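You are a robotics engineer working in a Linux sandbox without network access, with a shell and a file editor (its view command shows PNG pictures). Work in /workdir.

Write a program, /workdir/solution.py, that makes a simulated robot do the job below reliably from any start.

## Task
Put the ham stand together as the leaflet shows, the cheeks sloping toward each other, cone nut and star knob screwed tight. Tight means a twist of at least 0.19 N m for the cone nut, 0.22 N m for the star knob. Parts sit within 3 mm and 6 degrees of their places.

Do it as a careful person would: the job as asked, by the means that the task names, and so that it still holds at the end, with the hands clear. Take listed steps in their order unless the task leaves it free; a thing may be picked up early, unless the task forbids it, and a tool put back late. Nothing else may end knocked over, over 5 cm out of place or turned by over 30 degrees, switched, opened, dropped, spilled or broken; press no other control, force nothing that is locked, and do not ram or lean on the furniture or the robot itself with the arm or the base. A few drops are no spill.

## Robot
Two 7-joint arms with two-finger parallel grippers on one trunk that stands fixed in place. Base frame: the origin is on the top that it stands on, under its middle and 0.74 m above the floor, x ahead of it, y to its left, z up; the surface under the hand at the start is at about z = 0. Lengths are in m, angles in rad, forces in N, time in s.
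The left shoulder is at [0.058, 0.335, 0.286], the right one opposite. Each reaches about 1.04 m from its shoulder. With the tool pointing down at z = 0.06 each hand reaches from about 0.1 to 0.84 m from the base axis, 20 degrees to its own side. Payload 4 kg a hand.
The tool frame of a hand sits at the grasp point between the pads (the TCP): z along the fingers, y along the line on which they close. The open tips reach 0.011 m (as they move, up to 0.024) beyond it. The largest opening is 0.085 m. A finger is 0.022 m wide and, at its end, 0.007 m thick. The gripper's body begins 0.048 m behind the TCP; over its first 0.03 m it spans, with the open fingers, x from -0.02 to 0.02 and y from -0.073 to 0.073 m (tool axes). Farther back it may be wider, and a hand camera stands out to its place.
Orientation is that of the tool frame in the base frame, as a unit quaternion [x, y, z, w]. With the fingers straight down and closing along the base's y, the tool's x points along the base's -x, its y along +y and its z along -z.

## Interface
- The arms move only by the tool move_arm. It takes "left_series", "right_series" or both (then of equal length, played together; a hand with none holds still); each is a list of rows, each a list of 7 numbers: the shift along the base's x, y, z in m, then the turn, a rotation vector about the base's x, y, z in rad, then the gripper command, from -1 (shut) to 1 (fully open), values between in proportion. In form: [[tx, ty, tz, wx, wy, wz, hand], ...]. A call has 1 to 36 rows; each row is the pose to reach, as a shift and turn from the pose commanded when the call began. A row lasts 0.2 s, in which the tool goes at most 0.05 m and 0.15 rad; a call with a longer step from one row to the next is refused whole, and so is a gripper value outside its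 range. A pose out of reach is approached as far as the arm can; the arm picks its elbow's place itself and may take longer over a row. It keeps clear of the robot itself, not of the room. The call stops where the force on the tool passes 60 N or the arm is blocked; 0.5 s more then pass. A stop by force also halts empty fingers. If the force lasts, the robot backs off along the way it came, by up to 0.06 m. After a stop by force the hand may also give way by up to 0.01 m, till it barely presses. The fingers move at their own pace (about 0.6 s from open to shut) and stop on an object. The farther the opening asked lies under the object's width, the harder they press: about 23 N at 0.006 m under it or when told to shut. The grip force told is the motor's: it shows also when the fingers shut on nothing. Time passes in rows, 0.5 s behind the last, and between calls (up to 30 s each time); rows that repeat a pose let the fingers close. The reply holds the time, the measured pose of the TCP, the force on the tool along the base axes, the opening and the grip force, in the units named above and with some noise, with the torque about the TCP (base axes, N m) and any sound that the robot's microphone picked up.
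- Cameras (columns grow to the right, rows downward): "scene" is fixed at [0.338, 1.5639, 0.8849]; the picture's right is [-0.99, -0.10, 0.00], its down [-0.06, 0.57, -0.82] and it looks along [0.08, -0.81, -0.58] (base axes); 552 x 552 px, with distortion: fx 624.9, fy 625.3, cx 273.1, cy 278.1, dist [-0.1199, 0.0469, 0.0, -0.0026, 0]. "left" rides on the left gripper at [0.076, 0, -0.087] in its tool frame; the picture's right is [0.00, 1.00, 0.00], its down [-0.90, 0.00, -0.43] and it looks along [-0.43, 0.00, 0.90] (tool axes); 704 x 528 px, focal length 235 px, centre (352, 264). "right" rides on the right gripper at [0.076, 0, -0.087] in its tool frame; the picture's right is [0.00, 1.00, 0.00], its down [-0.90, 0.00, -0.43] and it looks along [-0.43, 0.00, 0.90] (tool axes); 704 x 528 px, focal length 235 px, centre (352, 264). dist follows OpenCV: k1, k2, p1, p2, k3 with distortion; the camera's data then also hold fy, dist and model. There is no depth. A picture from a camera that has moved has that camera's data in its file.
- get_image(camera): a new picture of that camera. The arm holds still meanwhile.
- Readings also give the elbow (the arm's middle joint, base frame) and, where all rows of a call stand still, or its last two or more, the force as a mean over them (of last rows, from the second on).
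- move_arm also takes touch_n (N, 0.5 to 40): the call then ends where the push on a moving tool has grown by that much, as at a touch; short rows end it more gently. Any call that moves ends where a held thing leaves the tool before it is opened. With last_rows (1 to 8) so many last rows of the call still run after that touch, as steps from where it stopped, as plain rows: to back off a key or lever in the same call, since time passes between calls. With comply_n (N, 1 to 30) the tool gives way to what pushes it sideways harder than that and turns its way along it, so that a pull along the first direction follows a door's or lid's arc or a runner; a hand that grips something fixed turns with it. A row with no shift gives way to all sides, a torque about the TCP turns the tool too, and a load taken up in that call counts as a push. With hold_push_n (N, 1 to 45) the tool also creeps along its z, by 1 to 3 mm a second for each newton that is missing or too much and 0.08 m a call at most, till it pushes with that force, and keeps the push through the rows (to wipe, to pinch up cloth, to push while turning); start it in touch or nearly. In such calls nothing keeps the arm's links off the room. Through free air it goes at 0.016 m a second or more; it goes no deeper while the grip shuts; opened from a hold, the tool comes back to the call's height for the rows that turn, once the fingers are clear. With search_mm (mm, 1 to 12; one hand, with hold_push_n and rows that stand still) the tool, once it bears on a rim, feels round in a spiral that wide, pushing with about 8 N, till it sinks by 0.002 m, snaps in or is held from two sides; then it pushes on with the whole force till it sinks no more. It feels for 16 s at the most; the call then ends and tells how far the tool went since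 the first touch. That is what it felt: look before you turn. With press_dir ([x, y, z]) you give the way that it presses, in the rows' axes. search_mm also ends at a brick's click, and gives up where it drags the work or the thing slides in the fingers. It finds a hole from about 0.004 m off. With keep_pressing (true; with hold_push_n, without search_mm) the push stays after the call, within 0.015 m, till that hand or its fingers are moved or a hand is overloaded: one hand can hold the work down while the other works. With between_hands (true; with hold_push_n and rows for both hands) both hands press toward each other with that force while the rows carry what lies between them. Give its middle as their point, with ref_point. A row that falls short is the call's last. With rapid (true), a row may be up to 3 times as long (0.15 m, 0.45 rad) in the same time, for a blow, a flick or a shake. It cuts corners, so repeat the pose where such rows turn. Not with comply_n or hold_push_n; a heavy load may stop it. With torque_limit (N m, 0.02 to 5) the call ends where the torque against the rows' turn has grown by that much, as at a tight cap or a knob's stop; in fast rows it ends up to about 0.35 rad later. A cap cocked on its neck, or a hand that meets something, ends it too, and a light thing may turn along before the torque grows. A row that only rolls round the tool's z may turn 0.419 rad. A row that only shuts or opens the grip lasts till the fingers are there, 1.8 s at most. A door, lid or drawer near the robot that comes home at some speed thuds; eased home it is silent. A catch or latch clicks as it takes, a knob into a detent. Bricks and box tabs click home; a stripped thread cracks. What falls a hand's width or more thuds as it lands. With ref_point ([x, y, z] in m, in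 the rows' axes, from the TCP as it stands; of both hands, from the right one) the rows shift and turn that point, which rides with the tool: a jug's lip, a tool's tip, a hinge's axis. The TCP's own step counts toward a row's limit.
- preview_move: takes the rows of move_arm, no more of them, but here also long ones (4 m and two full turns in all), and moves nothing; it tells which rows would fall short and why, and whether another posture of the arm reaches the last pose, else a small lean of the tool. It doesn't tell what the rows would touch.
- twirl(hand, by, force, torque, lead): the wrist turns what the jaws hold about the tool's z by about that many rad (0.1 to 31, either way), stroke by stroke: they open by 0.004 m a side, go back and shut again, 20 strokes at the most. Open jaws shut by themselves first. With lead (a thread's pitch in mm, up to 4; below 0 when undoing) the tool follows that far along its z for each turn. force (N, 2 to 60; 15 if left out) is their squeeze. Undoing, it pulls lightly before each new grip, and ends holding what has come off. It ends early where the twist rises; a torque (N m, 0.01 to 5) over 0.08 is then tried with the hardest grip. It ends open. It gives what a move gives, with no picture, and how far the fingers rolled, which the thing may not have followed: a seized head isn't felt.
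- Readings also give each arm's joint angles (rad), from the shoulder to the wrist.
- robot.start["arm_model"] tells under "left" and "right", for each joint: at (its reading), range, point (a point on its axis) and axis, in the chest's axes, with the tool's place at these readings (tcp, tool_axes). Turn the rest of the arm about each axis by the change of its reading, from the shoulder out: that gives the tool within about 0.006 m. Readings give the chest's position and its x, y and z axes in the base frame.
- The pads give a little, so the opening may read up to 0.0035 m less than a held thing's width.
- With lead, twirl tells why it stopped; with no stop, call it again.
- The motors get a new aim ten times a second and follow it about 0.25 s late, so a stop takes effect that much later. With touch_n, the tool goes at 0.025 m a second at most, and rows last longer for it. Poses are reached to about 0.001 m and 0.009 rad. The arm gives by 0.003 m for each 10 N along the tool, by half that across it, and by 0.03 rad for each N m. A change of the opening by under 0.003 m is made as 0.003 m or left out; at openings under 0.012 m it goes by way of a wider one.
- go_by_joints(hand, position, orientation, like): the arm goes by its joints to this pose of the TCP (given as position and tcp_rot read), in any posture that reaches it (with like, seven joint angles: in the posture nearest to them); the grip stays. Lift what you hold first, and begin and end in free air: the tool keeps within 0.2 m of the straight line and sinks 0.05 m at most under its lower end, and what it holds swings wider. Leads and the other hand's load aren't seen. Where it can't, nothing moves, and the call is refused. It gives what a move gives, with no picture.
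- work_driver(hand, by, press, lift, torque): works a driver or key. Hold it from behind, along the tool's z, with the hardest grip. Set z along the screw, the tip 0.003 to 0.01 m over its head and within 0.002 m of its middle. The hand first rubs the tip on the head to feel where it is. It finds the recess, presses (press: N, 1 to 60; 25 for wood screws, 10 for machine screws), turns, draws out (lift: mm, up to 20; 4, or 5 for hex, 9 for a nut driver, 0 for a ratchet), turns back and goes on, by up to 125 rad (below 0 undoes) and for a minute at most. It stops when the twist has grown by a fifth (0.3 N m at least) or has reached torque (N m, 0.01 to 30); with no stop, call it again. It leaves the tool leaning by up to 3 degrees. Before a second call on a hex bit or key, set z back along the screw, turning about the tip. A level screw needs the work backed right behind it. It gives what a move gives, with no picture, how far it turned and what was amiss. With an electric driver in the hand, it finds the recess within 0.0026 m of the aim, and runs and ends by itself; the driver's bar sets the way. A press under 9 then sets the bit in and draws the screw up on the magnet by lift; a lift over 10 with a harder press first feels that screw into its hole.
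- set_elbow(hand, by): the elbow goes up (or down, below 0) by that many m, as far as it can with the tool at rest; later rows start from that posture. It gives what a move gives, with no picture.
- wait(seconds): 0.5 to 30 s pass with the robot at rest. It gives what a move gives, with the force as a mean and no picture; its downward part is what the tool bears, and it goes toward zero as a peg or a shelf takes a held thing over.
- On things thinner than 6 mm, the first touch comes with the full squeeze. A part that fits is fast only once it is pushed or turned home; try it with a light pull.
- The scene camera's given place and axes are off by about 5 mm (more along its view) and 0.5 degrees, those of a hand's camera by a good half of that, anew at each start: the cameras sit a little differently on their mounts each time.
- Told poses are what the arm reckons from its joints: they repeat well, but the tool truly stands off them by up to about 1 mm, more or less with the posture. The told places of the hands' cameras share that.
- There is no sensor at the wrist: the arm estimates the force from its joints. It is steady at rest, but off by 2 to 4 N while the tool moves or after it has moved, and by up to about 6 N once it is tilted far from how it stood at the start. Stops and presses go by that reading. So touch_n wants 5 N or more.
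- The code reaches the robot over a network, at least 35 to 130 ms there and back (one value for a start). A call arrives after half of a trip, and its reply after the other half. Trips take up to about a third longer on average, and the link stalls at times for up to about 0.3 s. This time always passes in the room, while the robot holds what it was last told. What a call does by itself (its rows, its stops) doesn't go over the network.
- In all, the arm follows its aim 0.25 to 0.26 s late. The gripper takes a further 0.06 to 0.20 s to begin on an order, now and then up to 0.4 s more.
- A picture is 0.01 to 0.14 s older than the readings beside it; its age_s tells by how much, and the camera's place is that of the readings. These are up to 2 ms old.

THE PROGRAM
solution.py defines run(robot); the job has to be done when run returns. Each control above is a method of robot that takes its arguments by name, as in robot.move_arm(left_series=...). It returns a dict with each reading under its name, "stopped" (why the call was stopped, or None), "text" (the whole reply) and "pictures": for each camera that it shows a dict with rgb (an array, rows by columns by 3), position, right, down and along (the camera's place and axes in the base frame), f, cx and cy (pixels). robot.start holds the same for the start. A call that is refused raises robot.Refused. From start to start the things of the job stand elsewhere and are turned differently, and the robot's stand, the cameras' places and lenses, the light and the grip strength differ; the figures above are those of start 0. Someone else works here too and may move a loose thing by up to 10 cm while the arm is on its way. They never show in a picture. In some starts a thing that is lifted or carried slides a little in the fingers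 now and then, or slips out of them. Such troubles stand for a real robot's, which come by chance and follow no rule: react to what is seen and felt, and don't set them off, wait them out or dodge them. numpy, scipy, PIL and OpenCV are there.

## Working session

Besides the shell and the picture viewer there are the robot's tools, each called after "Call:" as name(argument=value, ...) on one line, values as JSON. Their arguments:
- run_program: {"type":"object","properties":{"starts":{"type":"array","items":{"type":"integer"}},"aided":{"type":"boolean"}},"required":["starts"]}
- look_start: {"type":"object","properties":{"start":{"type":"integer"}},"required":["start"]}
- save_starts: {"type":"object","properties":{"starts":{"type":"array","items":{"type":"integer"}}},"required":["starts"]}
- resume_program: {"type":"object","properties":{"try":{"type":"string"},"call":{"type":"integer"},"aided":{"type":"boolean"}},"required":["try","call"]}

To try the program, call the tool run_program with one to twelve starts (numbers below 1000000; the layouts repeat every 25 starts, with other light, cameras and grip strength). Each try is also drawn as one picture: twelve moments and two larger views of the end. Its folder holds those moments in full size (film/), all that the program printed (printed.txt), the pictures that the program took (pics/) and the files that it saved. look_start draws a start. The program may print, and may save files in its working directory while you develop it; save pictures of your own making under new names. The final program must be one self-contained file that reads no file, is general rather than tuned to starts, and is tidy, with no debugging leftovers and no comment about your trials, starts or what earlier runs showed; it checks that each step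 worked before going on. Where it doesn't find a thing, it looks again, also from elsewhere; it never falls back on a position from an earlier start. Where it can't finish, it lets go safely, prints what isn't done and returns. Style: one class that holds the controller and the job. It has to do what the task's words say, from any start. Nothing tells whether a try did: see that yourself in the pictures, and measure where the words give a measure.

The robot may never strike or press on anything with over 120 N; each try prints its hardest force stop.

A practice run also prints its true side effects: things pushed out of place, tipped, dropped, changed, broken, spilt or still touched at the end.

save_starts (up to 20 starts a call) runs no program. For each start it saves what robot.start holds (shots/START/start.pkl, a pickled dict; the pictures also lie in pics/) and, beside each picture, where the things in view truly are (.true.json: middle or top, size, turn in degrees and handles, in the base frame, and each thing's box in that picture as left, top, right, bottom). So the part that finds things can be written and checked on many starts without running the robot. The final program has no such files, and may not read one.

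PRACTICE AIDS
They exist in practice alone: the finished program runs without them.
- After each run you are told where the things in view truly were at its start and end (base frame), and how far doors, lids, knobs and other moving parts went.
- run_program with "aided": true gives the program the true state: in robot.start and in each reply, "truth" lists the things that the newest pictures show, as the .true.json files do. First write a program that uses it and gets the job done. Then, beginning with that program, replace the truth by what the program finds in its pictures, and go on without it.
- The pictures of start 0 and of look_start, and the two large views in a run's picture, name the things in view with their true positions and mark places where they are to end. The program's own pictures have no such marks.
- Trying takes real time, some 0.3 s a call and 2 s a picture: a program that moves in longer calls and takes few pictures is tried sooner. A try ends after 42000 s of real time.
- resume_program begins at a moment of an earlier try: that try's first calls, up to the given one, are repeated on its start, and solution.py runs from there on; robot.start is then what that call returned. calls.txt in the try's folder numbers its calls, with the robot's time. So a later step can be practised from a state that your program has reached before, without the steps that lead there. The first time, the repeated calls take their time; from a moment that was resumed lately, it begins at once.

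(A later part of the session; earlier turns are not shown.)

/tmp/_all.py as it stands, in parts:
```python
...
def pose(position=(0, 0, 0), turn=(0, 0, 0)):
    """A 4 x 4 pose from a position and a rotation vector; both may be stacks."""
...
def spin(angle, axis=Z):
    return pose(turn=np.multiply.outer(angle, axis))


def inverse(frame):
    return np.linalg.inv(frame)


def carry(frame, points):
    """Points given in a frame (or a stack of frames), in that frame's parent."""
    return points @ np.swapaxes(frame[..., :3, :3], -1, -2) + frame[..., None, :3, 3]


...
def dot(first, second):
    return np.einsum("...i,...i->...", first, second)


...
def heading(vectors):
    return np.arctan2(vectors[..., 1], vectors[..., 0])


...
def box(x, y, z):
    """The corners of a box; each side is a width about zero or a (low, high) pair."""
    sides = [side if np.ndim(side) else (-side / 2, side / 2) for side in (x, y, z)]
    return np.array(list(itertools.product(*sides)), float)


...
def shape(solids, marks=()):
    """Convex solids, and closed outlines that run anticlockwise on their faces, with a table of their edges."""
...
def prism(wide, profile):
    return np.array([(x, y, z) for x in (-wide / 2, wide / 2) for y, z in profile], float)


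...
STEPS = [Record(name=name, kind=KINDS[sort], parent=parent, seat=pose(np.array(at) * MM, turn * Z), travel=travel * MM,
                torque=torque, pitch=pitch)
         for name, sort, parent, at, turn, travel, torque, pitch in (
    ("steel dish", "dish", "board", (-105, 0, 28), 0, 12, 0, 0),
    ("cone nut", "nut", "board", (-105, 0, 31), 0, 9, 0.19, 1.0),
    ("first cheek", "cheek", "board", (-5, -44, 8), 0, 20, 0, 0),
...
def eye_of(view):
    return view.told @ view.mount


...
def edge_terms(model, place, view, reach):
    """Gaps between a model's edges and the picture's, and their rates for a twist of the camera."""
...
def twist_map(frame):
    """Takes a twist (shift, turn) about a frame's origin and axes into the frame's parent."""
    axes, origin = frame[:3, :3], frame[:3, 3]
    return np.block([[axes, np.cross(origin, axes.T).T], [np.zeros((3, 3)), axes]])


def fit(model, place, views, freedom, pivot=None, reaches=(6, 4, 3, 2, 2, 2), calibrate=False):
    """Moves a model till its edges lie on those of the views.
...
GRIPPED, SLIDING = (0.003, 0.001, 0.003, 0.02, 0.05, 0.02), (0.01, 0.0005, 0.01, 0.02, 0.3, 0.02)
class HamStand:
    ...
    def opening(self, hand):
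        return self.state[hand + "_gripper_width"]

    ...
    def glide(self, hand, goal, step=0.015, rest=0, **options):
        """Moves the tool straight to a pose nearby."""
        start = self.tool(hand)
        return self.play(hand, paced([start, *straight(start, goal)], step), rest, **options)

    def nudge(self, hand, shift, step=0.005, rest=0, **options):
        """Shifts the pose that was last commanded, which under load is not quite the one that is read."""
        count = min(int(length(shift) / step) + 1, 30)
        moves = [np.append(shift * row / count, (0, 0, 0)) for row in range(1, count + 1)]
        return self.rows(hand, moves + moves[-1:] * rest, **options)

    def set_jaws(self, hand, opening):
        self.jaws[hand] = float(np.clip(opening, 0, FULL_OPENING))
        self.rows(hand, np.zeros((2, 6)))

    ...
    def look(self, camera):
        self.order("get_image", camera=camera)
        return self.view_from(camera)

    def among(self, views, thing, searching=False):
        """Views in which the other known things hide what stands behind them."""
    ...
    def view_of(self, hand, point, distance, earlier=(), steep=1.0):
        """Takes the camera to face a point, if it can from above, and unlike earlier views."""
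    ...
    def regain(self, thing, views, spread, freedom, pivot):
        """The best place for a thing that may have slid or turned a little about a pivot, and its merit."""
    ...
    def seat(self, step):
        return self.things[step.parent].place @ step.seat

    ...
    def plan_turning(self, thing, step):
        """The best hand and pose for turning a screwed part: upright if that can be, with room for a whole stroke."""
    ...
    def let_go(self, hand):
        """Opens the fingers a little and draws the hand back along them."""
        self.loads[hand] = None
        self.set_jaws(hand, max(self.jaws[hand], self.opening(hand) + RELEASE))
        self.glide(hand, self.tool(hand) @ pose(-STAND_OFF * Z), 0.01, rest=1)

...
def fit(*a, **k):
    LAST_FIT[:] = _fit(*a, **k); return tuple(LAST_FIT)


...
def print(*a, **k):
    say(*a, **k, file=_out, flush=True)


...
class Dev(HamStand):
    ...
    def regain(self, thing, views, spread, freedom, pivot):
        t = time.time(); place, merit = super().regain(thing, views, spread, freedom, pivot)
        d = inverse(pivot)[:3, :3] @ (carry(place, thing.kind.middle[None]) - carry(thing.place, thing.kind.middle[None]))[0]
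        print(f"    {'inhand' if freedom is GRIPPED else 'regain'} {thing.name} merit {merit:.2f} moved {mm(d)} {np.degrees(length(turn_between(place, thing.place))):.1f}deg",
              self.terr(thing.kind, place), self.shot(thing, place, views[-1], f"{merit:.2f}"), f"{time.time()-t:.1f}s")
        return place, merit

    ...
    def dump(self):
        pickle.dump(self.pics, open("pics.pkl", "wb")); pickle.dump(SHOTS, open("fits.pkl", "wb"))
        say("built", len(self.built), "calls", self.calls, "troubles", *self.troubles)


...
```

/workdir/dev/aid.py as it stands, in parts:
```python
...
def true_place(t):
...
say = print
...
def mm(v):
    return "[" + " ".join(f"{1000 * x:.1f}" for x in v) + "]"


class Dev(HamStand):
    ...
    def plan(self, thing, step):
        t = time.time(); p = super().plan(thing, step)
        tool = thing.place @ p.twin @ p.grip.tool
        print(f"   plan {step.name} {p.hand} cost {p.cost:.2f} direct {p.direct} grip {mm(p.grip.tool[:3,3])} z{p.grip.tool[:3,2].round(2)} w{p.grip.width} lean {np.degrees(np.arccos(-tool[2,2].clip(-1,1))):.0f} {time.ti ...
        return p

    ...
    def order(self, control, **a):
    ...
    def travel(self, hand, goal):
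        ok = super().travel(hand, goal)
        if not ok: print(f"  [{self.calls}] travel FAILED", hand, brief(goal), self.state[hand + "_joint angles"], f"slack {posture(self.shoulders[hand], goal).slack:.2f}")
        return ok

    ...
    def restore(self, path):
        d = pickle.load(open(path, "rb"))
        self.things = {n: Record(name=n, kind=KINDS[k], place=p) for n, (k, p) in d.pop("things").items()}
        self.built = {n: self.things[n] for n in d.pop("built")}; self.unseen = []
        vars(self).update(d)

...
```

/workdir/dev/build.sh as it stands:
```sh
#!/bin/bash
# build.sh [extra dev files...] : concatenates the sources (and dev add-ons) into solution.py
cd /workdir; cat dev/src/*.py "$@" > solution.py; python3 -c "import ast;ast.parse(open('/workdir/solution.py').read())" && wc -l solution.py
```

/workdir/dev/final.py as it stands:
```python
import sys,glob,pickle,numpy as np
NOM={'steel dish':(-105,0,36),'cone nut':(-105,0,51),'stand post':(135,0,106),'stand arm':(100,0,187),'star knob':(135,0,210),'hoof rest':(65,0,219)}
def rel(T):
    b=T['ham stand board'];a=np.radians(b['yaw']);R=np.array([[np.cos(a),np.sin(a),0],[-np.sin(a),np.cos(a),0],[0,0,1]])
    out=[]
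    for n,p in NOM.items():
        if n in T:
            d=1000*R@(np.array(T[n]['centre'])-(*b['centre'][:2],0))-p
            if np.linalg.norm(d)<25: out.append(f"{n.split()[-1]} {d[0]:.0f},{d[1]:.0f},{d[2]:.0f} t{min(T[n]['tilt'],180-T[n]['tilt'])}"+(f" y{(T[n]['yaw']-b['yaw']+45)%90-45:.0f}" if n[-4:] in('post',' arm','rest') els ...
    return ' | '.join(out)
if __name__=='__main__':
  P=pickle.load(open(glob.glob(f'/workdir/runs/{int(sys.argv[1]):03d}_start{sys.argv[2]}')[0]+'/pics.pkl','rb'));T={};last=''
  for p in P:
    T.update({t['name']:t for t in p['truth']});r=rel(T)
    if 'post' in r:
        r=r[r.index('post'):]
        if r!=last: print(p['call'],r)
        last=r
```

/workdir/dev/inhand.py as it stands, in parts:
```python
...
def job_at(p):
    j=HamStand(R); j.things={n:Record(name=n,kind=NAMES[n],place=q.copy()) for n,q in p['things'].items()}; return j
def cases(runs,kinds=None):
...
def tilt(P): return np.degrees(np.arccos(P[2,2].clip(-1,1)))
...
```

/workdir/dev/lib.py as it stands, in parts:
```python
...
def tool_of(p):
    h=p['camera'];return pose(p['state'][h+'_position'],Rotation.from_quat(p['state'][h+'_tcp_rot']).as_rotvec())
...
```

View /workdir/v/a.png

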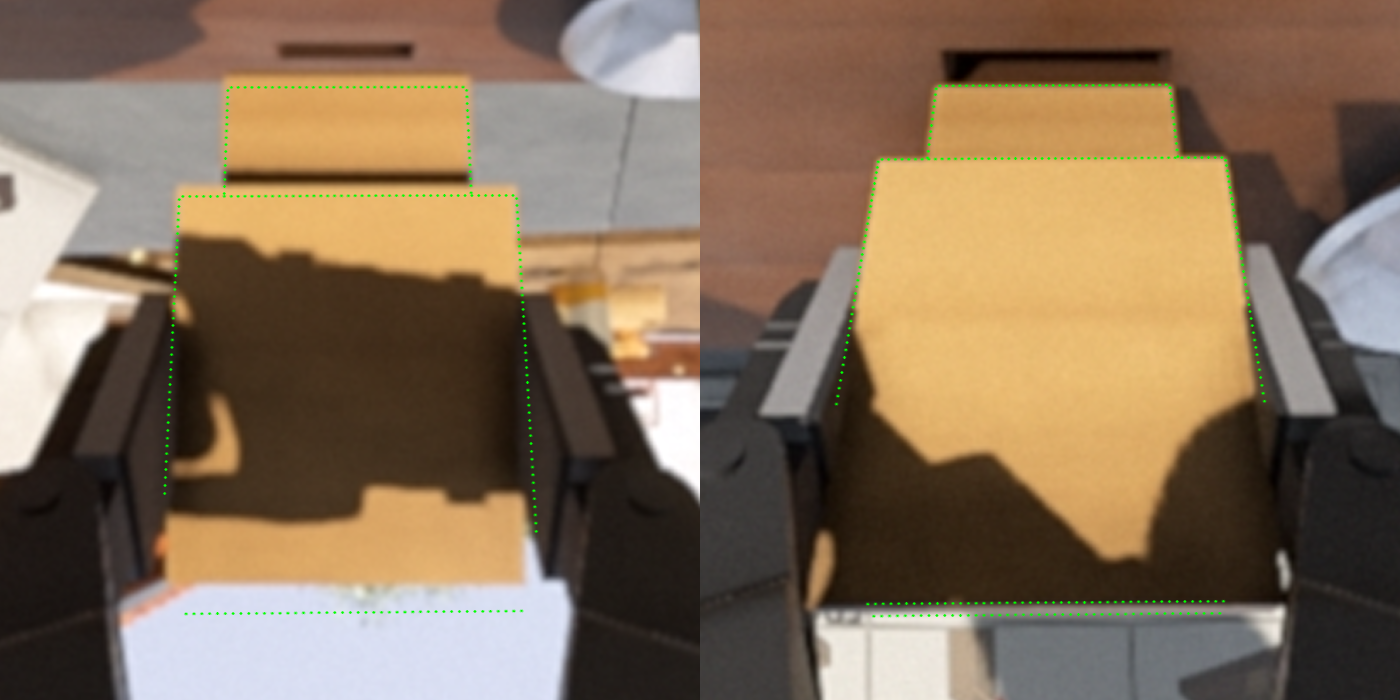

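```bash
cd /workdir/dev && cat > ih3.py <<'EOF'
from inhand import *
from scipy.optimize import least_squares
C=list(cases([(20,100),(20,104),(20,113),(20,121)],['cheek']))
def model(d):
    W,w,t0,t1,h,H,knee,y1,top=d
    return shape([prism(W,[(-16,20),(y1,20),(y1,knee),(top,H),(-16,H)]),box(w,(t0,t1),(20-h,20))])
d0=np.array([52,40,-10,2,20,78,34,16,-7.])
M=model(d0); dM=[(model(d0+1e-2*e).ends-M.ends)/1e-2 for e in np.eye(9)]
print([np.abs(x).max().round(4) for x in dM])
rows=[]
for i,(r,p,n,t) in enumerate(C):
    if i in (46,47,48,49,50,81,85,86,87,88,100,101): continue
    j=job_at(p);th=j.things[n];v=view_of(p);T=tool_of(p);V=j.among([v],th,True)
    pl,m=j.regain(th,[v],SLIDING,GRIPPED,T)
    pl,s=fit(M,pl,V,(.003,.001,.003,.02,.2,.02),T,reaches=(3,2,2,2,2))
    e=edge_terms(M,pl,V[0],2);F=inverse(eye_of(V[0]))@pl
    A=e.rates@twist_map(inverse(eye_of(V[0]))@T)
    B=np.column_stack([dot(e.rates[:,:3],(x[e.edge,0]*(1-e.share[:,None])+x[e.edge,1]*e.share[:,None])@F[:3,:3].T) for x in dM])
    # tilt gradient
    g=np.zeros(6)
    for k in range(3): g[3+k]=(tilt(T@spin(1e-4,np.eye(3)[k])@inverse(T)@pl)-tilt(pl))/1e-4
    rows.append(Record(i=i,A=A,B=B,gap=e.gap,w=e.weight*e.clear,g=g,tilt=tilt(pl),true=t['tilt'],out=e.outline,edge=e.edge,lean=np.degrees(np.arccos(-(inverse(pl)@T)[2,2])),camx=(inverse(pl)@T)[2,0]))
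pickle.dump(rows,open('/tmp/rows.pkl','wb'))
D=np.array([.003,.001,.003,.02,.2,.02])
d=np.zeros(9)
for use in (0,1):
  d=np.zeros(9)
  for it in range(8):
    H=np.eye(9)/1.**2;b=np.zeros(9);errs=[]
    for r in rows:
        x=getattr(r,'x',np.zeros(6));res=r.gap-r.A@x-r.B@d;w=r.w/(1+(res/.5)**2)**2*.3
        J=np.hstack([r.A,r.B]);N=J.T*w@J;y=J.T@(w*r.gap);N[:6,:6]+=np.diag(1/D**2)
        if use and r.true>3 and r.tilt>1.5: N[:6,:6]+=np.outer(r.g,r.g)/.4**2;y[:6]+=r.g*(r.true-r.tilt)/.4**2
        Ni=np.linalg.inv(N[:6,:6]);H+=N[6:,6:]-N[6:,:6]@Ni@N[:6,6:];b+=y[6:]-N[6:,:6]@Ni@y[:6];r.N,r.y,r.Ni=N,y,Ni
    d=np.linalg.solve(H,b)
    for r in rows: r.x=r.Ni@(r.y[:6]-r.N[:6,6:]@d)
  print(use,(d0+d).round(2),np.sqrt(np.diag(np.linalg.inv(H))).round(2))
  if not use:
    for r in rows:
        if r.lean>10 and r.true<30: print(r.i,f"lean {r.lean:.0f} camx {r.camx:.2f} fit {r.tilt:.1f} newdims {r.tilt+r.g@r.x:.1f} true {r.true} sigma {np.degrees(np.sqrt(r.Ni[4,4])):.1f}")
    print('top-down sigma',np.median([np.degrees(np.sqrt(r.Ni[4,4])) for r in rows if r.lean<10]))
EOF
OMP_NUM_THREADS=1 python3 ih3.py
```

```text
[np.float64(0.0005), np.float64(0.0005), np.float64(0.001), np.float64(0.001), np.float64(0.001), np.float64(0.001), np.float64(0.001), np.float64(0.001), np.float64(0.001)]
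0 [51.94 40.01 -9.97  2.11 19.54 78.09 34.1  16.04 -6.98] [0.13 0.15 0.13 0.14 0.12 0.15 0.3  0.12 0.05]
0 lean 27 camx -0.45 fit 3.5 newdims 2.9 true 1 sigma 0.8
1 lean 32 camx -0.53 fit 4.9 newdims 5.2 true 3 sigma 1.3
2 lean 39 camx -0.63 fit 12.3 newdims 13.7 true 3 sigma 1.1
3 lean 33 camx -0.54 fit 5.4 newdims 3.9 true 2 sigma 1.7
13 lean 59 camx -0.86 fit 0.7 newdims 1.8 true 1 sigma 0.8
23 lean 14 camx -0.24 fit 0.9 newdims 0.6 true 0 sigma 0.7
24 lean 14 camx -0.24 fit 2.9 newdims 2.8 true 4 sigma 0.7
25 lean 14 camx -0.24 fit 4.2 newdims 4.3 true 5 sigma 0.7
26 lean 16 camx -0.27 fit 5.9 newdims 5.9 true 5 sigma 1.1
27 lean 30 camx 0.50 fit 0.1 newdims 0.1 true 0 sigma 0.2
28 lean 30 camx 0.50 fit 0.2 newdims 0.2 true 0 sigma 0.2
29 lean 30 camx 0.50 fit 0.2 newdims 0.2 true 0 sigma 0.2
30 lean 30 camx 0.50 fit 0.2 newdims 0.2 true 0 sigma 0.2
59 lean 52 camx -0.79 fit 6.3 newdims 4.8 true 2 sigma 1.2
60 lean 51 camx -0.78 fit 1.1 newdims -0.2 true 5 sigma 1.2
61 lean 52 camx -0.79 fit 2.2 newdims 3.4 true 7 sigma 1.2
62 lean 52 camx -0.79 fit 2.3 newdims 3.7 true 8 sigma 1.1
63 lean 52 camx -0.79 fit 1.8 newdims 3.3 true 7 sigma 1.1
70 lean 55 camx -0.82 fit 3.0 newdims 1.7 true 2 sigma 1.2
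71 lean 55 camx -0.81 fit 1.2 newdims 2.6 true 6 sigma 1.1
72 lean 56 camx -0.82 fit 3.2 newdims 4.3 true 7 sigma 1.1
73 lean 59 camx -0.86 fit 6.6 newdims 6.9 true 7 sigma 1.3
74 lean 30 camx 0.50 fit 0.5 newdims 0.4 true 0 sigma 0.2
92 lean 55 camx -0.82 fit 2.4 newdims 1.1 true 2 sigma 0.9
93 lean 30 camx 0.50 fit 0.2 newdims 0.3 true 0 sigma 0.2
94 lean 30 camx 0.50 fit 0.4 newdims 0.4 true 0 sigma 0.2
95 lean 30 camx 0.50 fit 1.0 newdims 1.0 true 1 sigma 0.2
96 lean 30 camx 0.50 fit 0.4 newdims 0.4 true 0 sigma 0.2
top-down sigma 0.7318577093706075
1 [51.97 39.98 -9.94  2.15 19.43 78.02 34.07 16.04 -6.96] [0.12 0.15 0.13 0.13 0.11 0.14 0.28 0.11 0.05]
```

```bash
cd /workdir && ls runs/020_start113/film; cat runs/020_start113/printed.txt | tail -30 | cut -c1-250; python3 dev/final.py 20 113 | tail -12 | cut -c1-220
```

```text
00_0s.png
01_44s.png
02_100s.png
03_148s.png
04_208s.png
05_289s.png
06_401s.png
07_671s.png
08_921s.png
09_1079s.png
10_1347s.png
11_1550s.png
built 8 calls 692 troubles knob:516
518 post 1,0,0 t0 y0 | arm 0,0,-1 t3 y0
558 post 1,0,0 t0 y0 | arm 0,0,-1 t3 y0 | knob -1,-1,19 t1
561 post 1,0,0 t0 y0 | arm 0,0,-1 t3 y0
563 post 1,0,0 t0 y0 | arm 0,0,-1 t3 y0 | knob -1,-0,19 t2
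569 post 0,-1,0 t1 y0 | arm -1,-1,-1 t3 y0 | knob -1,-1,8 t1
575 post 1,0,0 t0 y0 | arm -0,-0,-1 t3 y0 | knob 1,0,7 t0
597 post -1,-0,0 t0 y0 | arm -0,-0,0 t0 y0 | knob -1,-0,0 t0
642 post -2,-0,0 t2 y0 | arm -5,0,-1 t2 y0 | knob -5,1,0 t2 | rest -4,1,3 t2 y1
648 post -3,0,1 t2 y0 | arm -6,0,-1 t2 y0 | knob -7,0,0 t2 | rest -7,-0,-2 t2 y1
664 post 0,-1,0 t0 y0 | arm -0,-0,0 t0 y0 | knob 0,-1,0 t0
677 post -2,-0,0 t1 y1 | arm -4,-0,0 t1 y1 | knob -4,0,0 t1 | rest -4,-0,-1 t2 y0
683 post -3,0,1 t2 y0 | arm -5,-1,-1 t2 y0 | knob -6,-0,0 t2 | rest -6,0,-2 t2 y0
```

View /workdir/runs/020_start113/film.png

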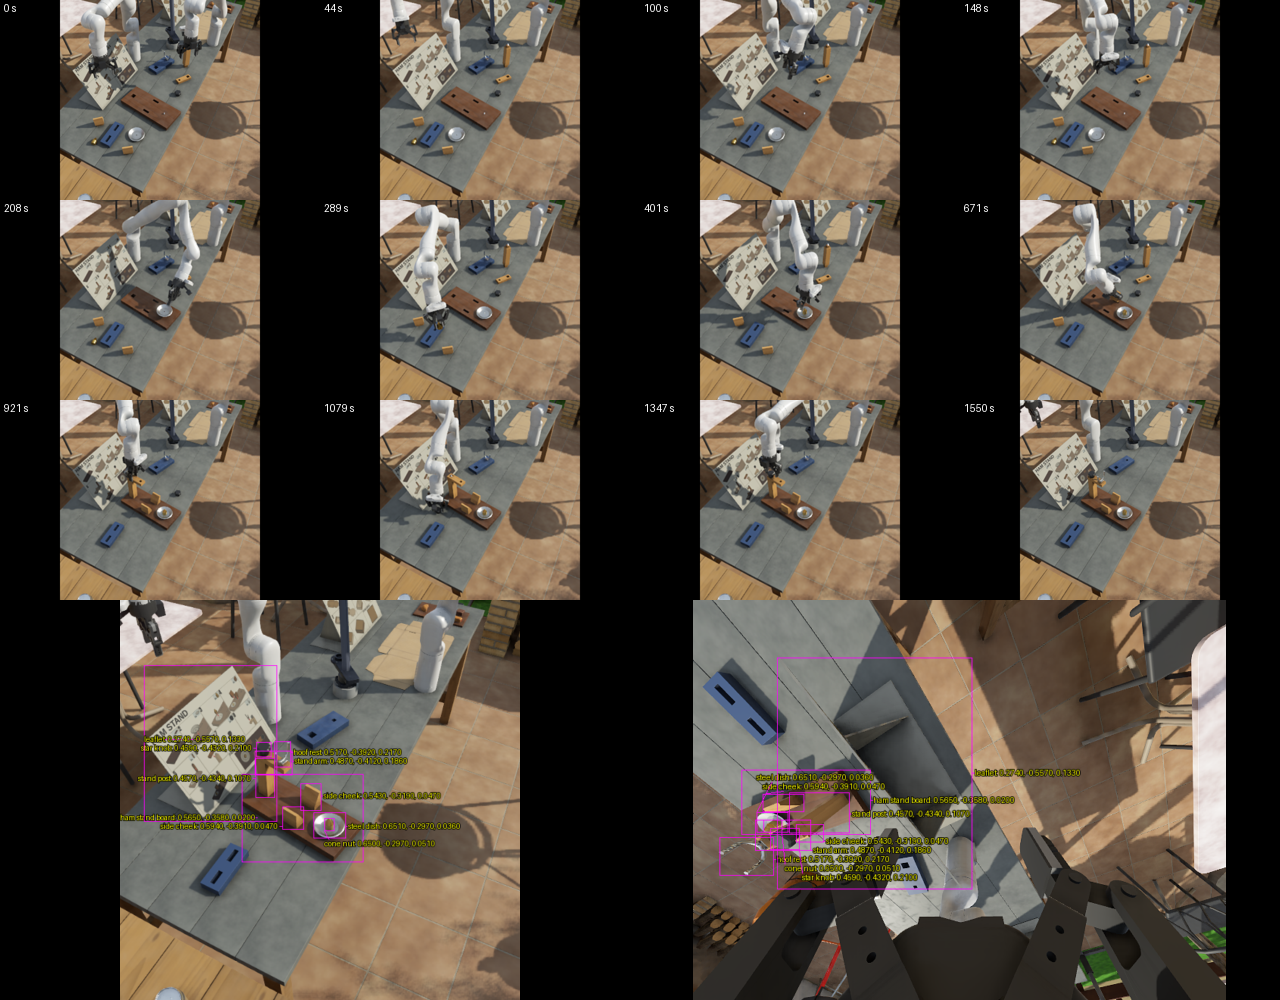

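```bash
cd /workdir && grep -h "twirl" runs/020_start1*/log.txt | cut -c1-420; tail -5 runs/020_start113/calls.txt | cut -c1-200; grep -n "=====" runs/020_start113/log.txt; cat dev/x2.py | head -40
```

```text
  [207] twirl {'hand': 'left', 'by': 12, 'lead': 1.0, 'force': 20, 'torque': 0.29000000000000004} [518.8 455.6 67.5] F [-0.1, -1.7, 0.2] T [0.4, 0.09, -0.03] w 0.0403 0.0 fingers rolled: 12.008 | strokes: 5
  [208] twirl {'hand': 'left', 'by': 12, 'lead': 1.0, 'force': 20, 'torque': 0.29000000000000004} [519.2 454.9 67.7] F [-1.2, -1.1, -0.7] T [0.16, -0.09, 0.0] w 0.0407 0.1 fingers rolled: 12.008 | strokes: 6
  [209] twirl {'hand': 'left', 'by': 12, 'lead': 1.0, 'force': 20, 'torque': 0.29000000000000004} [519.5 455.3 66.9] F [-2.3, -2.5, -1.5] T [0.42, -0.38, 0.06] w 0.0407 0.1 fingers rolled: 12.008 | strokes: 6
  [210] twirl {'hand': 'left', 'by': 12, 'lead': 1.0, 'force': 20, 'torque': 0.29000000000000004} [519.4 455.2 66.5] F [0.2, -1.9, 0.5] T [0.14, 0.08, 0.06] w 0.0407 0.1 fingers rolled: 1.606 | strokes: 3 | stopped: the twist at the wrist rose to the torque asked for
  [197] twirl {'hand': 'right', 'by': 12, 'lead': 1.0, 'force': 20, 'torque': 0.29000000000000004} [626.9 -314.6 65.2] F [0.1, -0.1, 0.7] T [-0.04, -0.02, 0.04] w 0.0403 0.0 fingers rolled: 12.008 | strokes: 5
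  [198] twirl {'hand': 'right', 'by': 12, 'lead': 1.0, 'force': 20, 'torque': 0.29000000000000004} [627.0 -314.7 63.4] F [-0.4, -1.5, 0.6] T [0.18, -0.11, 0.05] w 0.0403 0.0 fingers rolled: 12.008 | strokes: 5
  [199] twirl {'hand': 'right', 'by': 12, 'lead': 1.0, 'force': 20, 'torque': 0.29000000000000004} [626.9 -314.5 61.1] F [-1.6, 0.0, -0.6] T [0.08, -0.3, 0.04] w 0.0403 0.0 fingers rolled: 12.008 | strokes: 5
  [200] twirl {'hand': 'right', 'by': 12, 'lead': 1.0, 'force': 20, 'torque': 0.29000000000000004} [626.7 -315.3 61.2] F [-1.5, -0.8, 0.5] T [0.08, -0.27, -0.05] w 0.0409 0.0 fingers rolled: 2.217 | strokes: 3 | stopped: the twist at the wrist rose to the torque asked for
  [760] twirl {'hand': 'right', 'by': 12, 'lead': 1.25, 'force': 20, 'torque': 0.32} [438.4 -176.8 231.7] F [-0.8, -1.2, 1.4] T [0.13, -0.19, 0.16] w 0.0609 0.2 fingers rolled: 12.008 | strokes: 5
  [761] twirl {'hand': 'right', 'by': 12, 'lead': 1.25, 'force': 20, 'torque': 0.32} [437.8 -175.7 230.4] F [-0.4, 0.5, 1.0] T [-0.04, -0.07, 0.04] w 0.0609 0.2 fingers rolled: 12.008 | strokes: 5
  [762] twirl {'hand': 'right', 'by': 12, 'lead': 1.25, 'force': 20, 'torque': 0.32} [434.3 -176.0 228.8] F [-0.8, -0.7, 0.7] T [0.03, -0.2, 0.09] w 0.0609 0.2 fingers rolled: 12.008 | strokes: 5
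  [763] twirl {'hand': 'right', 'by': 12, 'lead': 1.25, 'force': 20, 'torque': 0.32} [434.1 -175.6 230.3] F [-1.5, -0.8, 1.5] T [0.01, -0.21, 0.03] w 0.0612 0.1 fingers rolled: 1.693 | strokes: 3 | stopped: the twist at the wrist rose to the torque asked for
  [214] twirl {'hand': 'right', 'by': 12, 'lead': 1.0, 'force': 20, 'torque': 0.29000000000000004} [650.7 -295.9 63.8] F [0.1, 1.6, 1.9] T [-0.34, 0.02, -0.04] w 0.0412 0.1 fingers rolled: 12.008 | strokes: 5
  [215] twirl {'hand': 'right', 'by': 12, 'lead': 1.0, 'force': 20, 'torque': 0.29000000000000004} [650.7 -296.4 61.8] F [2.2, -0.1, 0.1] T [-0.18, 0.31, -0.1] w 0.0412 0.0 fingers rolled: 12.008 | strokes: 5
  [216] twirl {'hand': 'right', 'by': 12, 'lead': 1.0, 'force': 20, 'torque': 0.29000000000000004} [650.8 -296.3 60.5] F [2.7, -0.5, 0.3] T [-0.05, 0.46, -0.06] w 0.0407 0.1 fingers rolled: 12.008 | strokes: 6
  [217] twirl {'hand': 'right', 'by': 12, 'lead': 1.0, 'force': 20, 'torque': 0.29000000000000004} [650.9 -296.4 61.0] F [1.6, -0.2, 1.3] T [-0.05, 0.18, -0.11] w 0.0399 0.1 fingers rolled: 2.129 | strokes: 3 | stopped: the twist at the wrist rose to the torque asked for
  [587] twirl {'hand': 'right', 'by': 12, 'lead': 1.25, 'force': 20, 'torque': 0.32} [460.8 -433.5 231.9] F [3.3, -0.1, 1.6] T [-0.06, 0.4, 0.0] w 0.0609 0.1 fingers rolled: 12.008 | strokes: 5
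  [588] twirl {'hand': 'right', 'by': 12, 'lead': 1.25, 'force': 20, 'torque': 0.32} [461.1 -433.8 232.8] F [2.4, 0.1, 1.3] T [-0.1, 0.26, -0.04] w 0.0611 0.1 fingers rolled: 12.008 | strokes: 6
  [589] twirl {'hand': 'right', 'by': 12, 'lead': 1.25, 'force': 20, 'torque': 0.32} [461.4 -432.1 232.3] F [1.6, 0.3, 0.6] T [-0.17, 0.24, -0.02] w 0.0611 0.1 fingers rolled: 12.008 | strokes: 5
  [590] twirl {'hand': 'right', 'by': 12, 'lead': 1.25, 'force': 20, 'torque': 0.32} [460.4 -434.5 232.6] F [2.0, 0.2, 0.7] T [-0.24, 0.31, 0.03] w 0.0615 0.1 fingers rolled: 1.658 | strokes: 3 | stopped: the twist at the wrist rose to the torque asked for
  [280] twirl {'hand': 'right', 'by': 12, 'lead': 1.0, 'force': 20, 'torque': 0.29000000000000004} [602.9 -211.5 63.4] F [-1.7, -1.8, -1.5] T [0.19, -0.15, 0.21] w 0.0412 0.1 fingers rolled: 12.008 | strokes: 5
  [281] twirl {'hand': 'right', 'by': 12, 'lead': 1.0, 'force': 20, 'torque': 0.29000000000000004} [603.2 -212.2 61.3] F [-2.2, 0.2, -3.2] T [0.11, -0.38, 0.24] w 0.0412 0.1 fingers rolled: 12.008 | strokes: 5
  [282] twirl {'hand': 'right', 'by': 12, 'lead': 1.0, 'force': 20, 'torque': 0.29000000000000004} [603.6 -213.2 59.2] F [-1.4, -1.5, -2.0] T [0.32, -0.13, 0.11] w 0.0404 0.1 fingers rolled: 12.008 | strokes: 6
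  [283] twirl {'hand': 'right', 'by': 12, 'lead': 1.0, 'force': 20, 'torque': 0.29000000000000004} [603.4 -213.3 59.4] F [-2.6, 1.8, -2.3] T [-0.37, -0.18, 0.06] w 0.0404 0.0 fingers rolled: 1.641 | strokes: 3 | stopped: the twist at the wrist rose to the torque asked for
688 1542.1 s move_arm
689 1543.1 s move_arm
690 1546.1 s move_arm
691 1548.9 s move_arm
692 1549.9 s move_arm
14:===== steel dish call 39 t 99.5
33:===== cone nut call 119 t 240.2
75:===== first cheek call 236 t 618.0
95:===== second cheek call 295 t 711.6
115:===== post call 348 t 791.9
134:===== arm call 394 t 867.0
167:===== star knob call 470 t 994.0
223:===== hoof rest call 605 t 1395.1


def run(robot):
    j = Dev(robot)
    try:
        for c, p in robot.start["pictures"].items():
            j.pics.append(dict(p, camera=c, truth=j.state["truth"], call=0, state={k: v for k, v in j.state.items() if k.startswith(("left_", "right_"))}))
        board = true_place(j.truth["board"])
        hand = "left" if board[1, 3] > 0 else "right"
        j.park(HANDS[hand == "left"])
        towards = unit((board[:3, 3] - j.shoulders[hand]) * (1, 1, 0))
        for k in (-2, -1, 0, 1, 2):
            j.view_of(hand, board[:3, 3] + 0.27 * spin(k * 1.2 * (1 if hand == "right" else -1))[:3, :3] @ towards, 0.42)
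        j.look("scene")
    finally:
        j.dump()
```

```bash
cd /workdir && cat > dev/x3.py <<'EOF'


def run(robot):
    j = Dev(robot)
    j.restore("/workdir/runs/020_start113/hoof_rest.pkl"); j.calls = 0
    hand = "right"; B = j.things["board"].place
    j.things["hoof rest"].place = j.seat(STEPS[7])

    def report(tag):
        j.look(hand); j.look("scene")
        b = true_place(j.truth["board"]); out = []
        for n in ("post", "arm", "knob", "hoof", "nut"):
            t = j.truth[n]; out.append(f"{n} {mm(carry(inverse(b), np.array([t['centre']]))[0])} t{t['tilt']} y{t['yaw']}")
        print(tag, "board", j.truth["board"]["centre"], j.truth["board"]["yaw"], *out)

    def feel(tag):
        j.order("wait", seconds=1.0); print("   ", tag, mm(j.state[hand + "_position"]), j.state.get(hand + "_mean force"), j.state[hand + "_wrist_torque"])

    def grip(step):
        thing = j.things[step.name]; thing.place = j.seat(step); plan = j.plan_turning(thing, step)
        j.set_jaws(hand, .07); j.travel(hand, plan.tool @ pose(-.05 * Z)); j.glide(hand, plan.tool, touch_n=10); feel("open"); j.set_jaws(hand, 0); feel("shut")
        return plan.tool
    try:
        j.view_of(hand, j.things["post"].place[:3, 3] + .15 * Z, .25); report("start")
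        tool = grip(STEPS[6]); report("gripped")
        for k in range(4):
            j.nudge(hand, 0.002 * B[:3, 0], rest=1); feel(f"rock {2 * k + 2}")
        report("rocked"); j.let_go(hand); report("released"); j.order("wait", seconds=30); report("after 30 s")
        j.set_jaws(hand, 0); j.glide(hand, tool @ pose(-.04 * Z)); j.nudge(hand, -.04 * Z, .002, touch_n=6)
        j.rows(hand, np.zeros((12, 6)), hold_push_n=45); print(j.state["text"][-300:]); j.nudge(hand, .04 * Z); report("pushed")
        tool = grip(STEPS[6]); j.nudge(hand, .005 * Z, .001, rest=1); feel("pulled"); report("pulled"); j.nudge(hand, -.005 * Z, .001); j.let_go(hand); report("back")
        tool = grip(STEPS[1])
        for k in range(14):
            j.rows(hand, [[0, 0, 0, 0, 0, -.01]] * 3); feel(f"turn {k} {np.degrees(heading(j.tool(hand)[:3, 0])):.2f}")
        report("turned"); j.set_jaws(hand, .04)
        for torque in (.29, .4, .6, .9, 1.4, 2.5):
            j.order("twirl", hand=hand, by=1.5, lead=1.0, force=20, torque=torque); j.jaws[hand] = j.opening(hand); report(f"twirl {torque}")
        j.let_go(hand)
    except Exception: print(traceback.format_exc()); say(traceback.format_exc()[-400:])
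    finally: j.dump()
EOF
dev/build.sh dev/aid.py dev/x3.py
```

```text
1787 solution.py
```

Call:
resume_program(try="020_start113", call=692, aided=true)

```text
start 113: the program ran to its end; ended at 1801 s after 118 calls; force stops 0; side effects: none; picture: runs/021_start113/film.png
truly, at the start (base frame, m): ham stand board middle [0.564, -0.358, 0.02], turned -145.0 degrees; stand post middle [0.265, 0.001, 0.1], turned 95.0 degrees; stand arm middle [0.393, -0.069, 0.009], turned 102.0 degrees; hoof rest middle [0.183, -0.115, 0.049], turned 117.0 degrees; side cheek middle [0.817, -0.557, 0.039], turned -98.0 degrees; side cheek middle [0.588, -0.673, 0.039], turned -92.0 degrees; steel dish middle [0.725, -0.489, 0.008], turned 133.0 degrees; cone nut middle [0.698, -0.718, 0.014], turned 148.0 degrees; star knob middle [0.51, -0.157, 0.014], turned -3.0 degrees; leaflet middle [0.274, -0.557, 0.133], turned 134.0 degrees; cheek holder middle [0.686, -0.615, 0.013], turned 135.0 degrees; parts block middle [0.209, -0.164, 0.013], turned 117.0 degrees
truly, at the end (base frame, m): ham stand board middle [0.564, -0.357, 0.02], turned -145.0 degrees; stand post middle [0.457, -0.434, 0.107], turned 35.0 degrees; stand arm middle [0.488, -0.412, 0.186], turned -145.0 degrees; hoof rest middle [0.517, -0.391, 0.217], turned 35.0 degrees; side cheek middle [0.543, -0.319, 0.047], turned 35.0 degrees; side cheek middle [0.594, -0.39, 0.047], turned -145.0 degrees; steel dish middle [0.651, -0.297, 0.036], turned 150.0 degrees; cone nut middle [0.65, -0.297, 0.051], turned -96.0 degrees; star knob middle [0.46, -0.432, 0.21], turned -95.0 degrees; cheek holder middle [0.686, -0.615, 0.013], turned 135.0 degrees
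built 7 calls 118 troubles
```

```bash
cd /workdir && cut -c1-260 runs/021_start113/log.txt
```

```text
start board [0.565, -0.358, 0.02] -145.0 post [132.1 0.3 109.0] t2 y35.0 arm [94.9 -0.5 188.0] t2 y-145.0 knob [129.3 -0.2 212.0] t2 y-95.0 hoof [58.8 0.3 219.0] t2 y35.0 nut [-104.6 -1.2 53.0] t0 y-96.0
  [13] wait {'seconds': 1.0} [457.0 -433.3 227.3] F [1.6, 0.2, 1.9] T [-0.09, 0.23, 0.08] w 0.0699 0.0 
    open [457.0 -433.3 227.3] [1.6, 0.23, 1.89] [-0.09, 0.23, 0.08]
  [15] wait {'seconds': 1.0} [457.1 -433.8 227.3] F [2.3, -0.6, 3.7] T [-0.01, 0.37, 0.07] w 0.042 30.3 
    shut [457.1 -433.8 227.3] [2.36, -0.64, 3.61] [-0.01, 0.37, 0.07]
gripped board [0.565, -0.358, 0.02] -145.0 post [132.1 0.3 109.0] t2 y35.0 arm [94.0 0.1 188.0] t2 y-145.0 knob [129.3 -0.2 212.0] t2 y-95.0 hoof [58.8 0.3 219.0] t2 y35.0 nut [-104.6 -1.2 53.0] t0 y-96.0
  [19] wait {'seconds': 1.0} [455.9 -434.4 227.4] F [2.5, -0.9, 3.2] T [0.05, 0.23, 0.02] w 0.042 30.5 
    rock 2 [455.9 -434.4 227.4] [2.65, -0.78, 3.22] [0.05, 0.23, 0.02]
  [21] wait {'seconds': 1.0} [454.2 -436.2 227.2] F [4.0, 0.8, 1.0] T [-0.13, 0.49, 0.02] w 0.042 30.8 
    rock 4 [454.2 -436.2 227.2] [4.05, 0.85, 1.05] [-0.13, 0.49, 0.02]
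  [23] wait {'seconds': 1.0} [452.6 -437.4 227.1] F [2.8, 1.9, 2.3] T [-0.27, 0.31, 0.01] w 0.042 31.5 
    rock 6 [452.6 -437.4 227.1] [2.91, 1.94, 2.29] [-0.27, 0.31, 0.01]
  [25] wait {'seconds': 1.0} [451.4 -438.2 227.1] F [2.8, 1.3, 1.3] T [-0.24, 0.21, 0.04] w 0.042 30.5 
    rock 8 [451.4 -438.2 227.1] [2.86, 1.37, 1.28] [-0.24, 0.21, 0.04]
rocked board [0.565, -0.358, 0.02] -145.0 post [135.7 0.2 108.0] t0 y35.0 arm [100.4 0.5 189.0] t0 y-145.0 knob [135.7 0.2 212.0] t0 y-96.0 hoof [66.6 1.0 221.0] t0 y35.0 nut [-104.6 -1.2 53.0] t0 y-96.0
released board [0.565, -0.358, 0.02] -145.0 post [132.1 0.3 109.0] t2 y35.0 arm [94.0 0.1 188.0] t2 y-145.0 knob [128.5 0.4 212.0] t2 y-95.0 hoof [58.8 0.3 219.0] t2 y35.0 nut [-104.6 -1.2 53.0] t0 y-96.0
  [32] wait {'seconds': 30} [455.1 -439.0 306.7] F [2.1, -0.2, 0.8] T [-0.11, 0.26, -0.11] w 0.0512 0.1 
after 30 s board [0.565, -0.358, 0.02] -145.0 post [132.1 0.3 109.0] t2 y35.0 arm [94.0 0.1 188.0] t2 y-145.0 knob [128.5 0.4 212.0] t2 y-95.0 hoof [58.8 0.3 219.0] t2 y35.0 nut [-104.6 -1.2 53.0] t0 y-96.0
 21.2
right_joint angles: [-0.562, 0.379, -0.445, 1.63, 0.182, 1.218, 0.691]
right_elbow: [0.1861, -0.4171, 0.6779]
right joints allow a turn about the tool's z of: [5.061, -3.316]
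chest position: [-0.0001, 0.0001, 0.2856]
chest axes: [[1.0, 0.0, 0.0007], [0.0, 1.0, -0.0006], [-0.0007, 0.0006, 1.0]]
pushed board [0.565, -0.358, 0.02] -145.0 post [132.1 0.3 109.0] t2 y35.0 arm [94.0 0.1 188.0] t2 y-145.0 knob [128.5 0.4 212.0] t2 y-95.0 hoof [58.8 0.3 219.0] t2 y35.0 nut [-104.6 -1.2 53.0] t0 y-96.0
  [48] wait {'seconds': 1.0} [457.3 -433.7 227.1] F [2.0, 0.6, 0.2] T [-0.14, 0.38, 0.0] w 0.0699 0.1 
    open [457.3 -433.7 227.1] [2.02, 0.52, 0.24] [-0.14, 0.38, 0.0]
  [50] wait {'seconds': 1.0} [457.3 -433.7 227.0] F [2.4, 0.8, 1.5] T [-0.22, 0.39, -0.03] w 0.042 31.2 
    shut [457.3 -433.7 227.0] [2.44, 0.82, 1.55] [-0.22, 0.39, -0.03]
  [52] wait {'seconds': 1.0} [457.8 -434.0 231.0] F [2.1, 0.3, -3.1] T [-0.15, 0.31, -0.12] w 0.042 30.9 
    pulled [457.8 -434.0 231.0] [2.09, 0.29, -3.21] [-0.15, 0.31, -0.12]
pulled board [0.565, -0.358, 0.02] -145.0 post [132.1 0.3 113.0] t2 y35.0 arm [94.0 0.1 192.0] t2 y-145.0 knob [128.5 0.4 217.0] t2 y-95.0 hoof [58.0 0.9 223.0] t2 y35.0 nut [-104.6 -1.2 53.0] t0 y-96.0
back board [0.565, -0.358, 0.02] -145.0 post [132.1 0.3 110.0] t2 y35.0 arm [94.6 0.9 189.0] t2 y-145.0 knob [128.5 0.4 213.0] t2 y-95.0 hoof [58.0 0.9 220.0] t2 y35.0 nut [-104.6 -1.2 53.0] t0 y-96.0
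  [65] wait {'seconds': 1.0} [650.1 -294.4 61.4] F [2.2, -1.1, 0.3] T [0.1, 0.33, -0.05] w 0.0703 0.1 
    open [650.1 -294.4 61.4] [2.17, -1.12, 0.33] [0.1, 0.33, -0.05]
  [67] wait {'seconds': 1.0} [651.5 -296.0 60.9] F [4.8, -2.6, 1.4] T [-0.11, 0.37, 0.29] w 0.0265 30.5 
    shut [651.5 -296.0 60.9] [4.84, -2.49, 1.42] [-0.11, 0.37, 0.29]
  [69] wait {'seconds': 1.0} [651.5 -296.0 60.9] F [4.3, -2.0, 1.3] T [-0.1, 0.41, 0.33] w 0.0265 31.1 
    turn 0 35.17 [651.5 -296.0 60.9] [4.22, -1.92, 1.31] [-0.1, 0.41, 0.33]
  [71] wait {'seconds': 1.0} [651.5 -296.0 61.0] F [4.2, -1.7, 1.3] T [-0.22, 0.35, 0.08] w 0.0265 30.6 
    turn 1 34.80 [651.5 -296.0 61.0] [4.24, -1.97, 1.3] [-0.22, 0.35, 0.08]
  [73] wait {'seconds': 1.0} [651.5 -296.0 61.0] F [4.0, -1.9, 0.6] T [-0.04, 0.4, 0.27] w 0.0265 30.5 
    turn 2 34.19 [651.5 -296.0 61.0] [4.04, -1.74, 0.62] [-0.04, 0.4, 0.27]
  [75] wait {'seconds': 1.0} [651.5 -296.0 61.0] F [4.2, -1.8, 0.5] T [-0.02, 0.47, 0.15] w 0.0265 30.6 
    turn 3 33.35 [651.5 -296.0 61.0] [4.27, -1.58, 0.48] [-0.02, 0.47, 0.15]
  [77] wait {'seconds': 1.0} [651.5 -295.9 61.0] F [3.7, -2.5, 0.5] T [-0.26, 0.39, 0.2] w 0.0269 31.3 
    turn 4 32.88 [651.5 -295.9 61.0] [3.8, -2.62, 0.48] [-0.26, 0.39, 0.2]
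  [79] wait {'seconds': 1.0} [651.5 -296.0 61.0] F [4.0, -1.8, 0.3] T [-0.17, 0.35, 0.23] w 0.0269 31.2 
    turn 5 32.63 [651.5 -296.0 61.0] [4.11, -1.7, 0.31] [-0.17, 0.35, 0.23]
  [81] wait {'seconds': 1.0} [651.6 -295.9 61.0] F [4.0, -3.2, 1.2] T [-0.16, 0.35, -0.07] w 0.0269 30.7 
    turn 6 31.47 [651.6 -295.9 61.0] [3.99, -3.4, 1.18] [-0.16, 0.35, -0.07]
  [83] wait {'seconds': 1.0} [651.5 -295.9 61.1] F [5.9, -2.7, 1.2] T [-0.14, 0.31, 0.2] w 0.0269 30.6 
    turn 7 31.10 [651.5 -295.9 61.1] [6.01, -2.84, 1.17] [-0.14, 0.31, 0.2]
  [85] wait {'seconds': 1.0} [651.7 -296.0 61.1] F [4.8, -2.5, 0.9] T [-0.18, 0.4, -0.05] w 0.0269 31.3 
    turn 8 30.74 [651.7 -296.0 61.1] [4.78, -2.71, 0.89] [-0.18, 0.4, -0.05]
  [87] wait {'seconds': 1.0} [651.6 -296.0 61.1] F [4.3, -1.9, 1.7] T [-0.27, 0.35, -0.05] w 0.0269 30.9 
    turn 9 29.91 [651.6 -296.0 61.1] [4.36, -2.13, 1.66] [-0.27, 0.35, -0.05]
  [89] wait {'seconds': 1.0} [651.6 -295.9 61.1] F [4.1, -2.2, 1.6] T [0.02, 0.48, -0.05] w 0.0269 31.2 
    turn 10 29.43 [651.6 -295.9 61.1] [3.93, -2.11, 1.64] [0.02, 0.48, -0.05]
  [91] wait {'seconds': 1.0} [651.6 -295.9 61.1] F [4.7, -2.2, 1.6] T [-0.02, 0.46, -0.11] w 0.0269 30.9 
    turn 11 29.07 [651.6 -295.9 61.1] [4.57, -2.07, 1.64] [-0.02, 0.46, -0.11]
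  [93] wait {'seconds': 1.0} [651.7 -295.9 61.1] F [3.8, -2.2, 1.1] T [0.05, 0.43, -0.03] w 0.0269 30.8 
    turn 12 28.13 [651.7 -295.9 61.1] [3.76, -1.97, 1.07] [0.05, 0.43, -0.03]
  [95] wait {'seconds': 1.0} [651.6 -295.9 61.1] F [5.9, -1.9, 1.0] T [-0.25, 0.28, -0.03] w 0.0269 30.8 
    turn 13 27.66 [651.6 -295.9 61.1] [6.01, -2.2, 0.98] [-0.25, 0.28, -0.03]
turned board [0.565, -0.358, 0.02] -145.0 post [132.1 0.3 109.0] t2 y35.0 arm [94.0 0.1 188.0] t2 y-145.0 knob [128.5 0.4 212.0] t2 y-95.0 hoof [58.8 0.3 219.0] t2 y35.0 nut [-104.6 -1.2 53.0] t0 y-96.0
  [99] twirl {'hand': 'right', 'by': 1.5, 'lead': 1.0, 'force': 20, 'torque': 0.29} [650.9 -297.2 60.5] F [1.2, 0.7, 0.4] T [-0.32, 0.28, 0.04] w 0.0412 0.1 fingers rolled: 1.501 | strokes: 2
twirl 0.29 board [0.565, -0.358, 0.02] -145.0 post [132.1 0.3 109.0] t2 y35.0 arm [94.0 0.1 188.0] t2 y-145.0 knob [128.5 0.4 212.0] t2 y-95.0 hoof [58.8 0.3 219.0] t2 y35.0 nut [-104.6 -1.2 53.0] t0 y-96.0
  [102] twirl {'hand': 'right', 'by': 1.5, 'lead': 1.0, 'force': 20, 'torque': 0.4} [649.6 -297.5 60.7] F [2.6, -0.3, 0.9] T [-0.07, 0.52, -0.06] w 0.0407 0.0 fingers rolled: 1.501 | strokes: 2
twirl 0.4 board [0.565, -0.358, 0.02] -145.0 post [132.1 0.3 109.0] t2 y35.0 arm [94.0 0.1 188.0] t2 y-145.0 knob [128.5 0.4 212.0] t2 y-95.0 hoof [58.8 0.3 219.0] t2 y35.0 nut [-104.6 -1.2 53.0] t0 y-96.0
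  [105] twirl {'hand': 'right', 'by': 1.5, 'lead': 1.0, 'force': 20, 'torque': 0.6} [650.2 -296.7 60.7] F [2.3, 0.0, 0.7] T [-0.17, 0.41, -0.11] w 0.0407 0.0 fingers rolled: 1.501 | strokes: 2
twirl 0.6 board [0.565, -0.358, 0.02] -145.0 post [132.1 0.3 109.0] t2 y35.0 arm [94.0 0.1 188.0] t2 y-145.0 knob [128.5 0.4 212.0] t2 y-95.0 hoof [58.0 0.9 219.0] t2 y35.0 nut [-104.6 -1.2 53.0] t0 y-96.0
  [108] twirl {'hand': 'right', 'by': 1.5, 'lead': 1.0, 'force': 20, 'torque': 0.9} [650.9 -296.2 61.1] F [1.2, -0.8, 0.4] T [-0.01, 0.25, -0.1] w 0.0399 0.1 fingers rolled: 1.501 | strokes: 2
twirl 0.9 board [0.565, -0.358, 0.02] -145.0 post [132.1 0.3 109.0] t2 y35.0 arm [94.0 0.1 188.0] t2 y-145.0 knob [128.5 0.4 212.0] t2 y-95.0 hoof [58.0 0.9 219.0] t2 y35.0 nut [-104.6 -1.2 53.0] t0 y-96.0
  [111] twirl {'hand': 'right', 'by': 1.5, 'lead': 1.0, 'force': 20, 'torque': 1.4} [650.9 -296.3 61.3] F [2.3, 0.7, -1.2] T [-0.23, 0.36, 0.01] w 0.0399 0.0 fingers rolled: 1.501 | strokes: 2
twirl 1.4 board [0.565, -0.357, 0.02] -145.0 post [132.6 1.1 109.0] t2 y35.0 arm [94.6 0.9 188.0] t2 y-145.0 knob [129.0 1.2 212.0] t2 y-95.0 hoof [59.4 1.1 219.0] t2 y35.0 nut [-104.0 -0.4 53.0] t0 y-96.0
  [114] twirl {'hand': 'right', 'by': 1.5, 'lead': 1.0, 'force': 20, 'torque': 2.5} [650.0 -297.0 62.0] F [2.2, 0.4, 0.3] T [-0.04, 0.31, 0.02] w 0.0412 0.0 fingers rolled: 1.501 | strokes: 2
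twirl 2.5 board [0.564, -0.357, 0.02] -145.0 post [131.8 1.7 109.0] t2 y35.0 arm [93.8 1.5 188.0] t2 y-145.0 knob [128.2 1.8 212.0] t2 y-95.0 hoof [58.0 0.9 219.0] t2 y35.0 nut [-104.9 0.2 53.0] t0 y-96.0
```

```bash
cd /workdir && python3 - <<'EOF'
s=open('dev/x3.py').read()
a=s.index("        tool = grip(STEPS[6]); report(\"gripped\")"); b=s.index("    except Exception")
s=s[:a]+'''        tool = grip(STEPS[6]); j.nudge(hand, 0.0145 * B[:3, 0], .002, rest=1); feel("rock")
        report("rocked"); j.let_go(hand); report("released"); j.order("wait", seconds=30); report("after 30 s")
        for step, torques in ((STEPS[1], (.1, .19, .29, .29, .4, .6, 1.0)), (STEPS[6], (.1, .22, .32, .32, .45, .6, 1.0))):
            tool = grip(step)
            for torque in torques:
                j.order("twirl", hand=hand, by=-2, lead=-step.pitch, force=60); j.jaws[hand] = j.opening(hand)
                j.set_jaws(hand, .06); j.glide(hand, tool); report("  undone")
                j.order("twirl", hand=hand, by=6, lead=step.pitch, force=20, torque=torque); j.jaws[hand] = j.opening(hand); report(f"twirl {torque}")
                j.glide(hand, tool)
            j.let_go(hand)
'''+s[b:]
s=s.replace('j.look(hand); j.look("scene")','j.look("scene")')
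open('dev/x3.py','w').write(s)
EOF
dev/build.sh dev/aid.py dev/x3.py
```

```text
1783 solution.py
```

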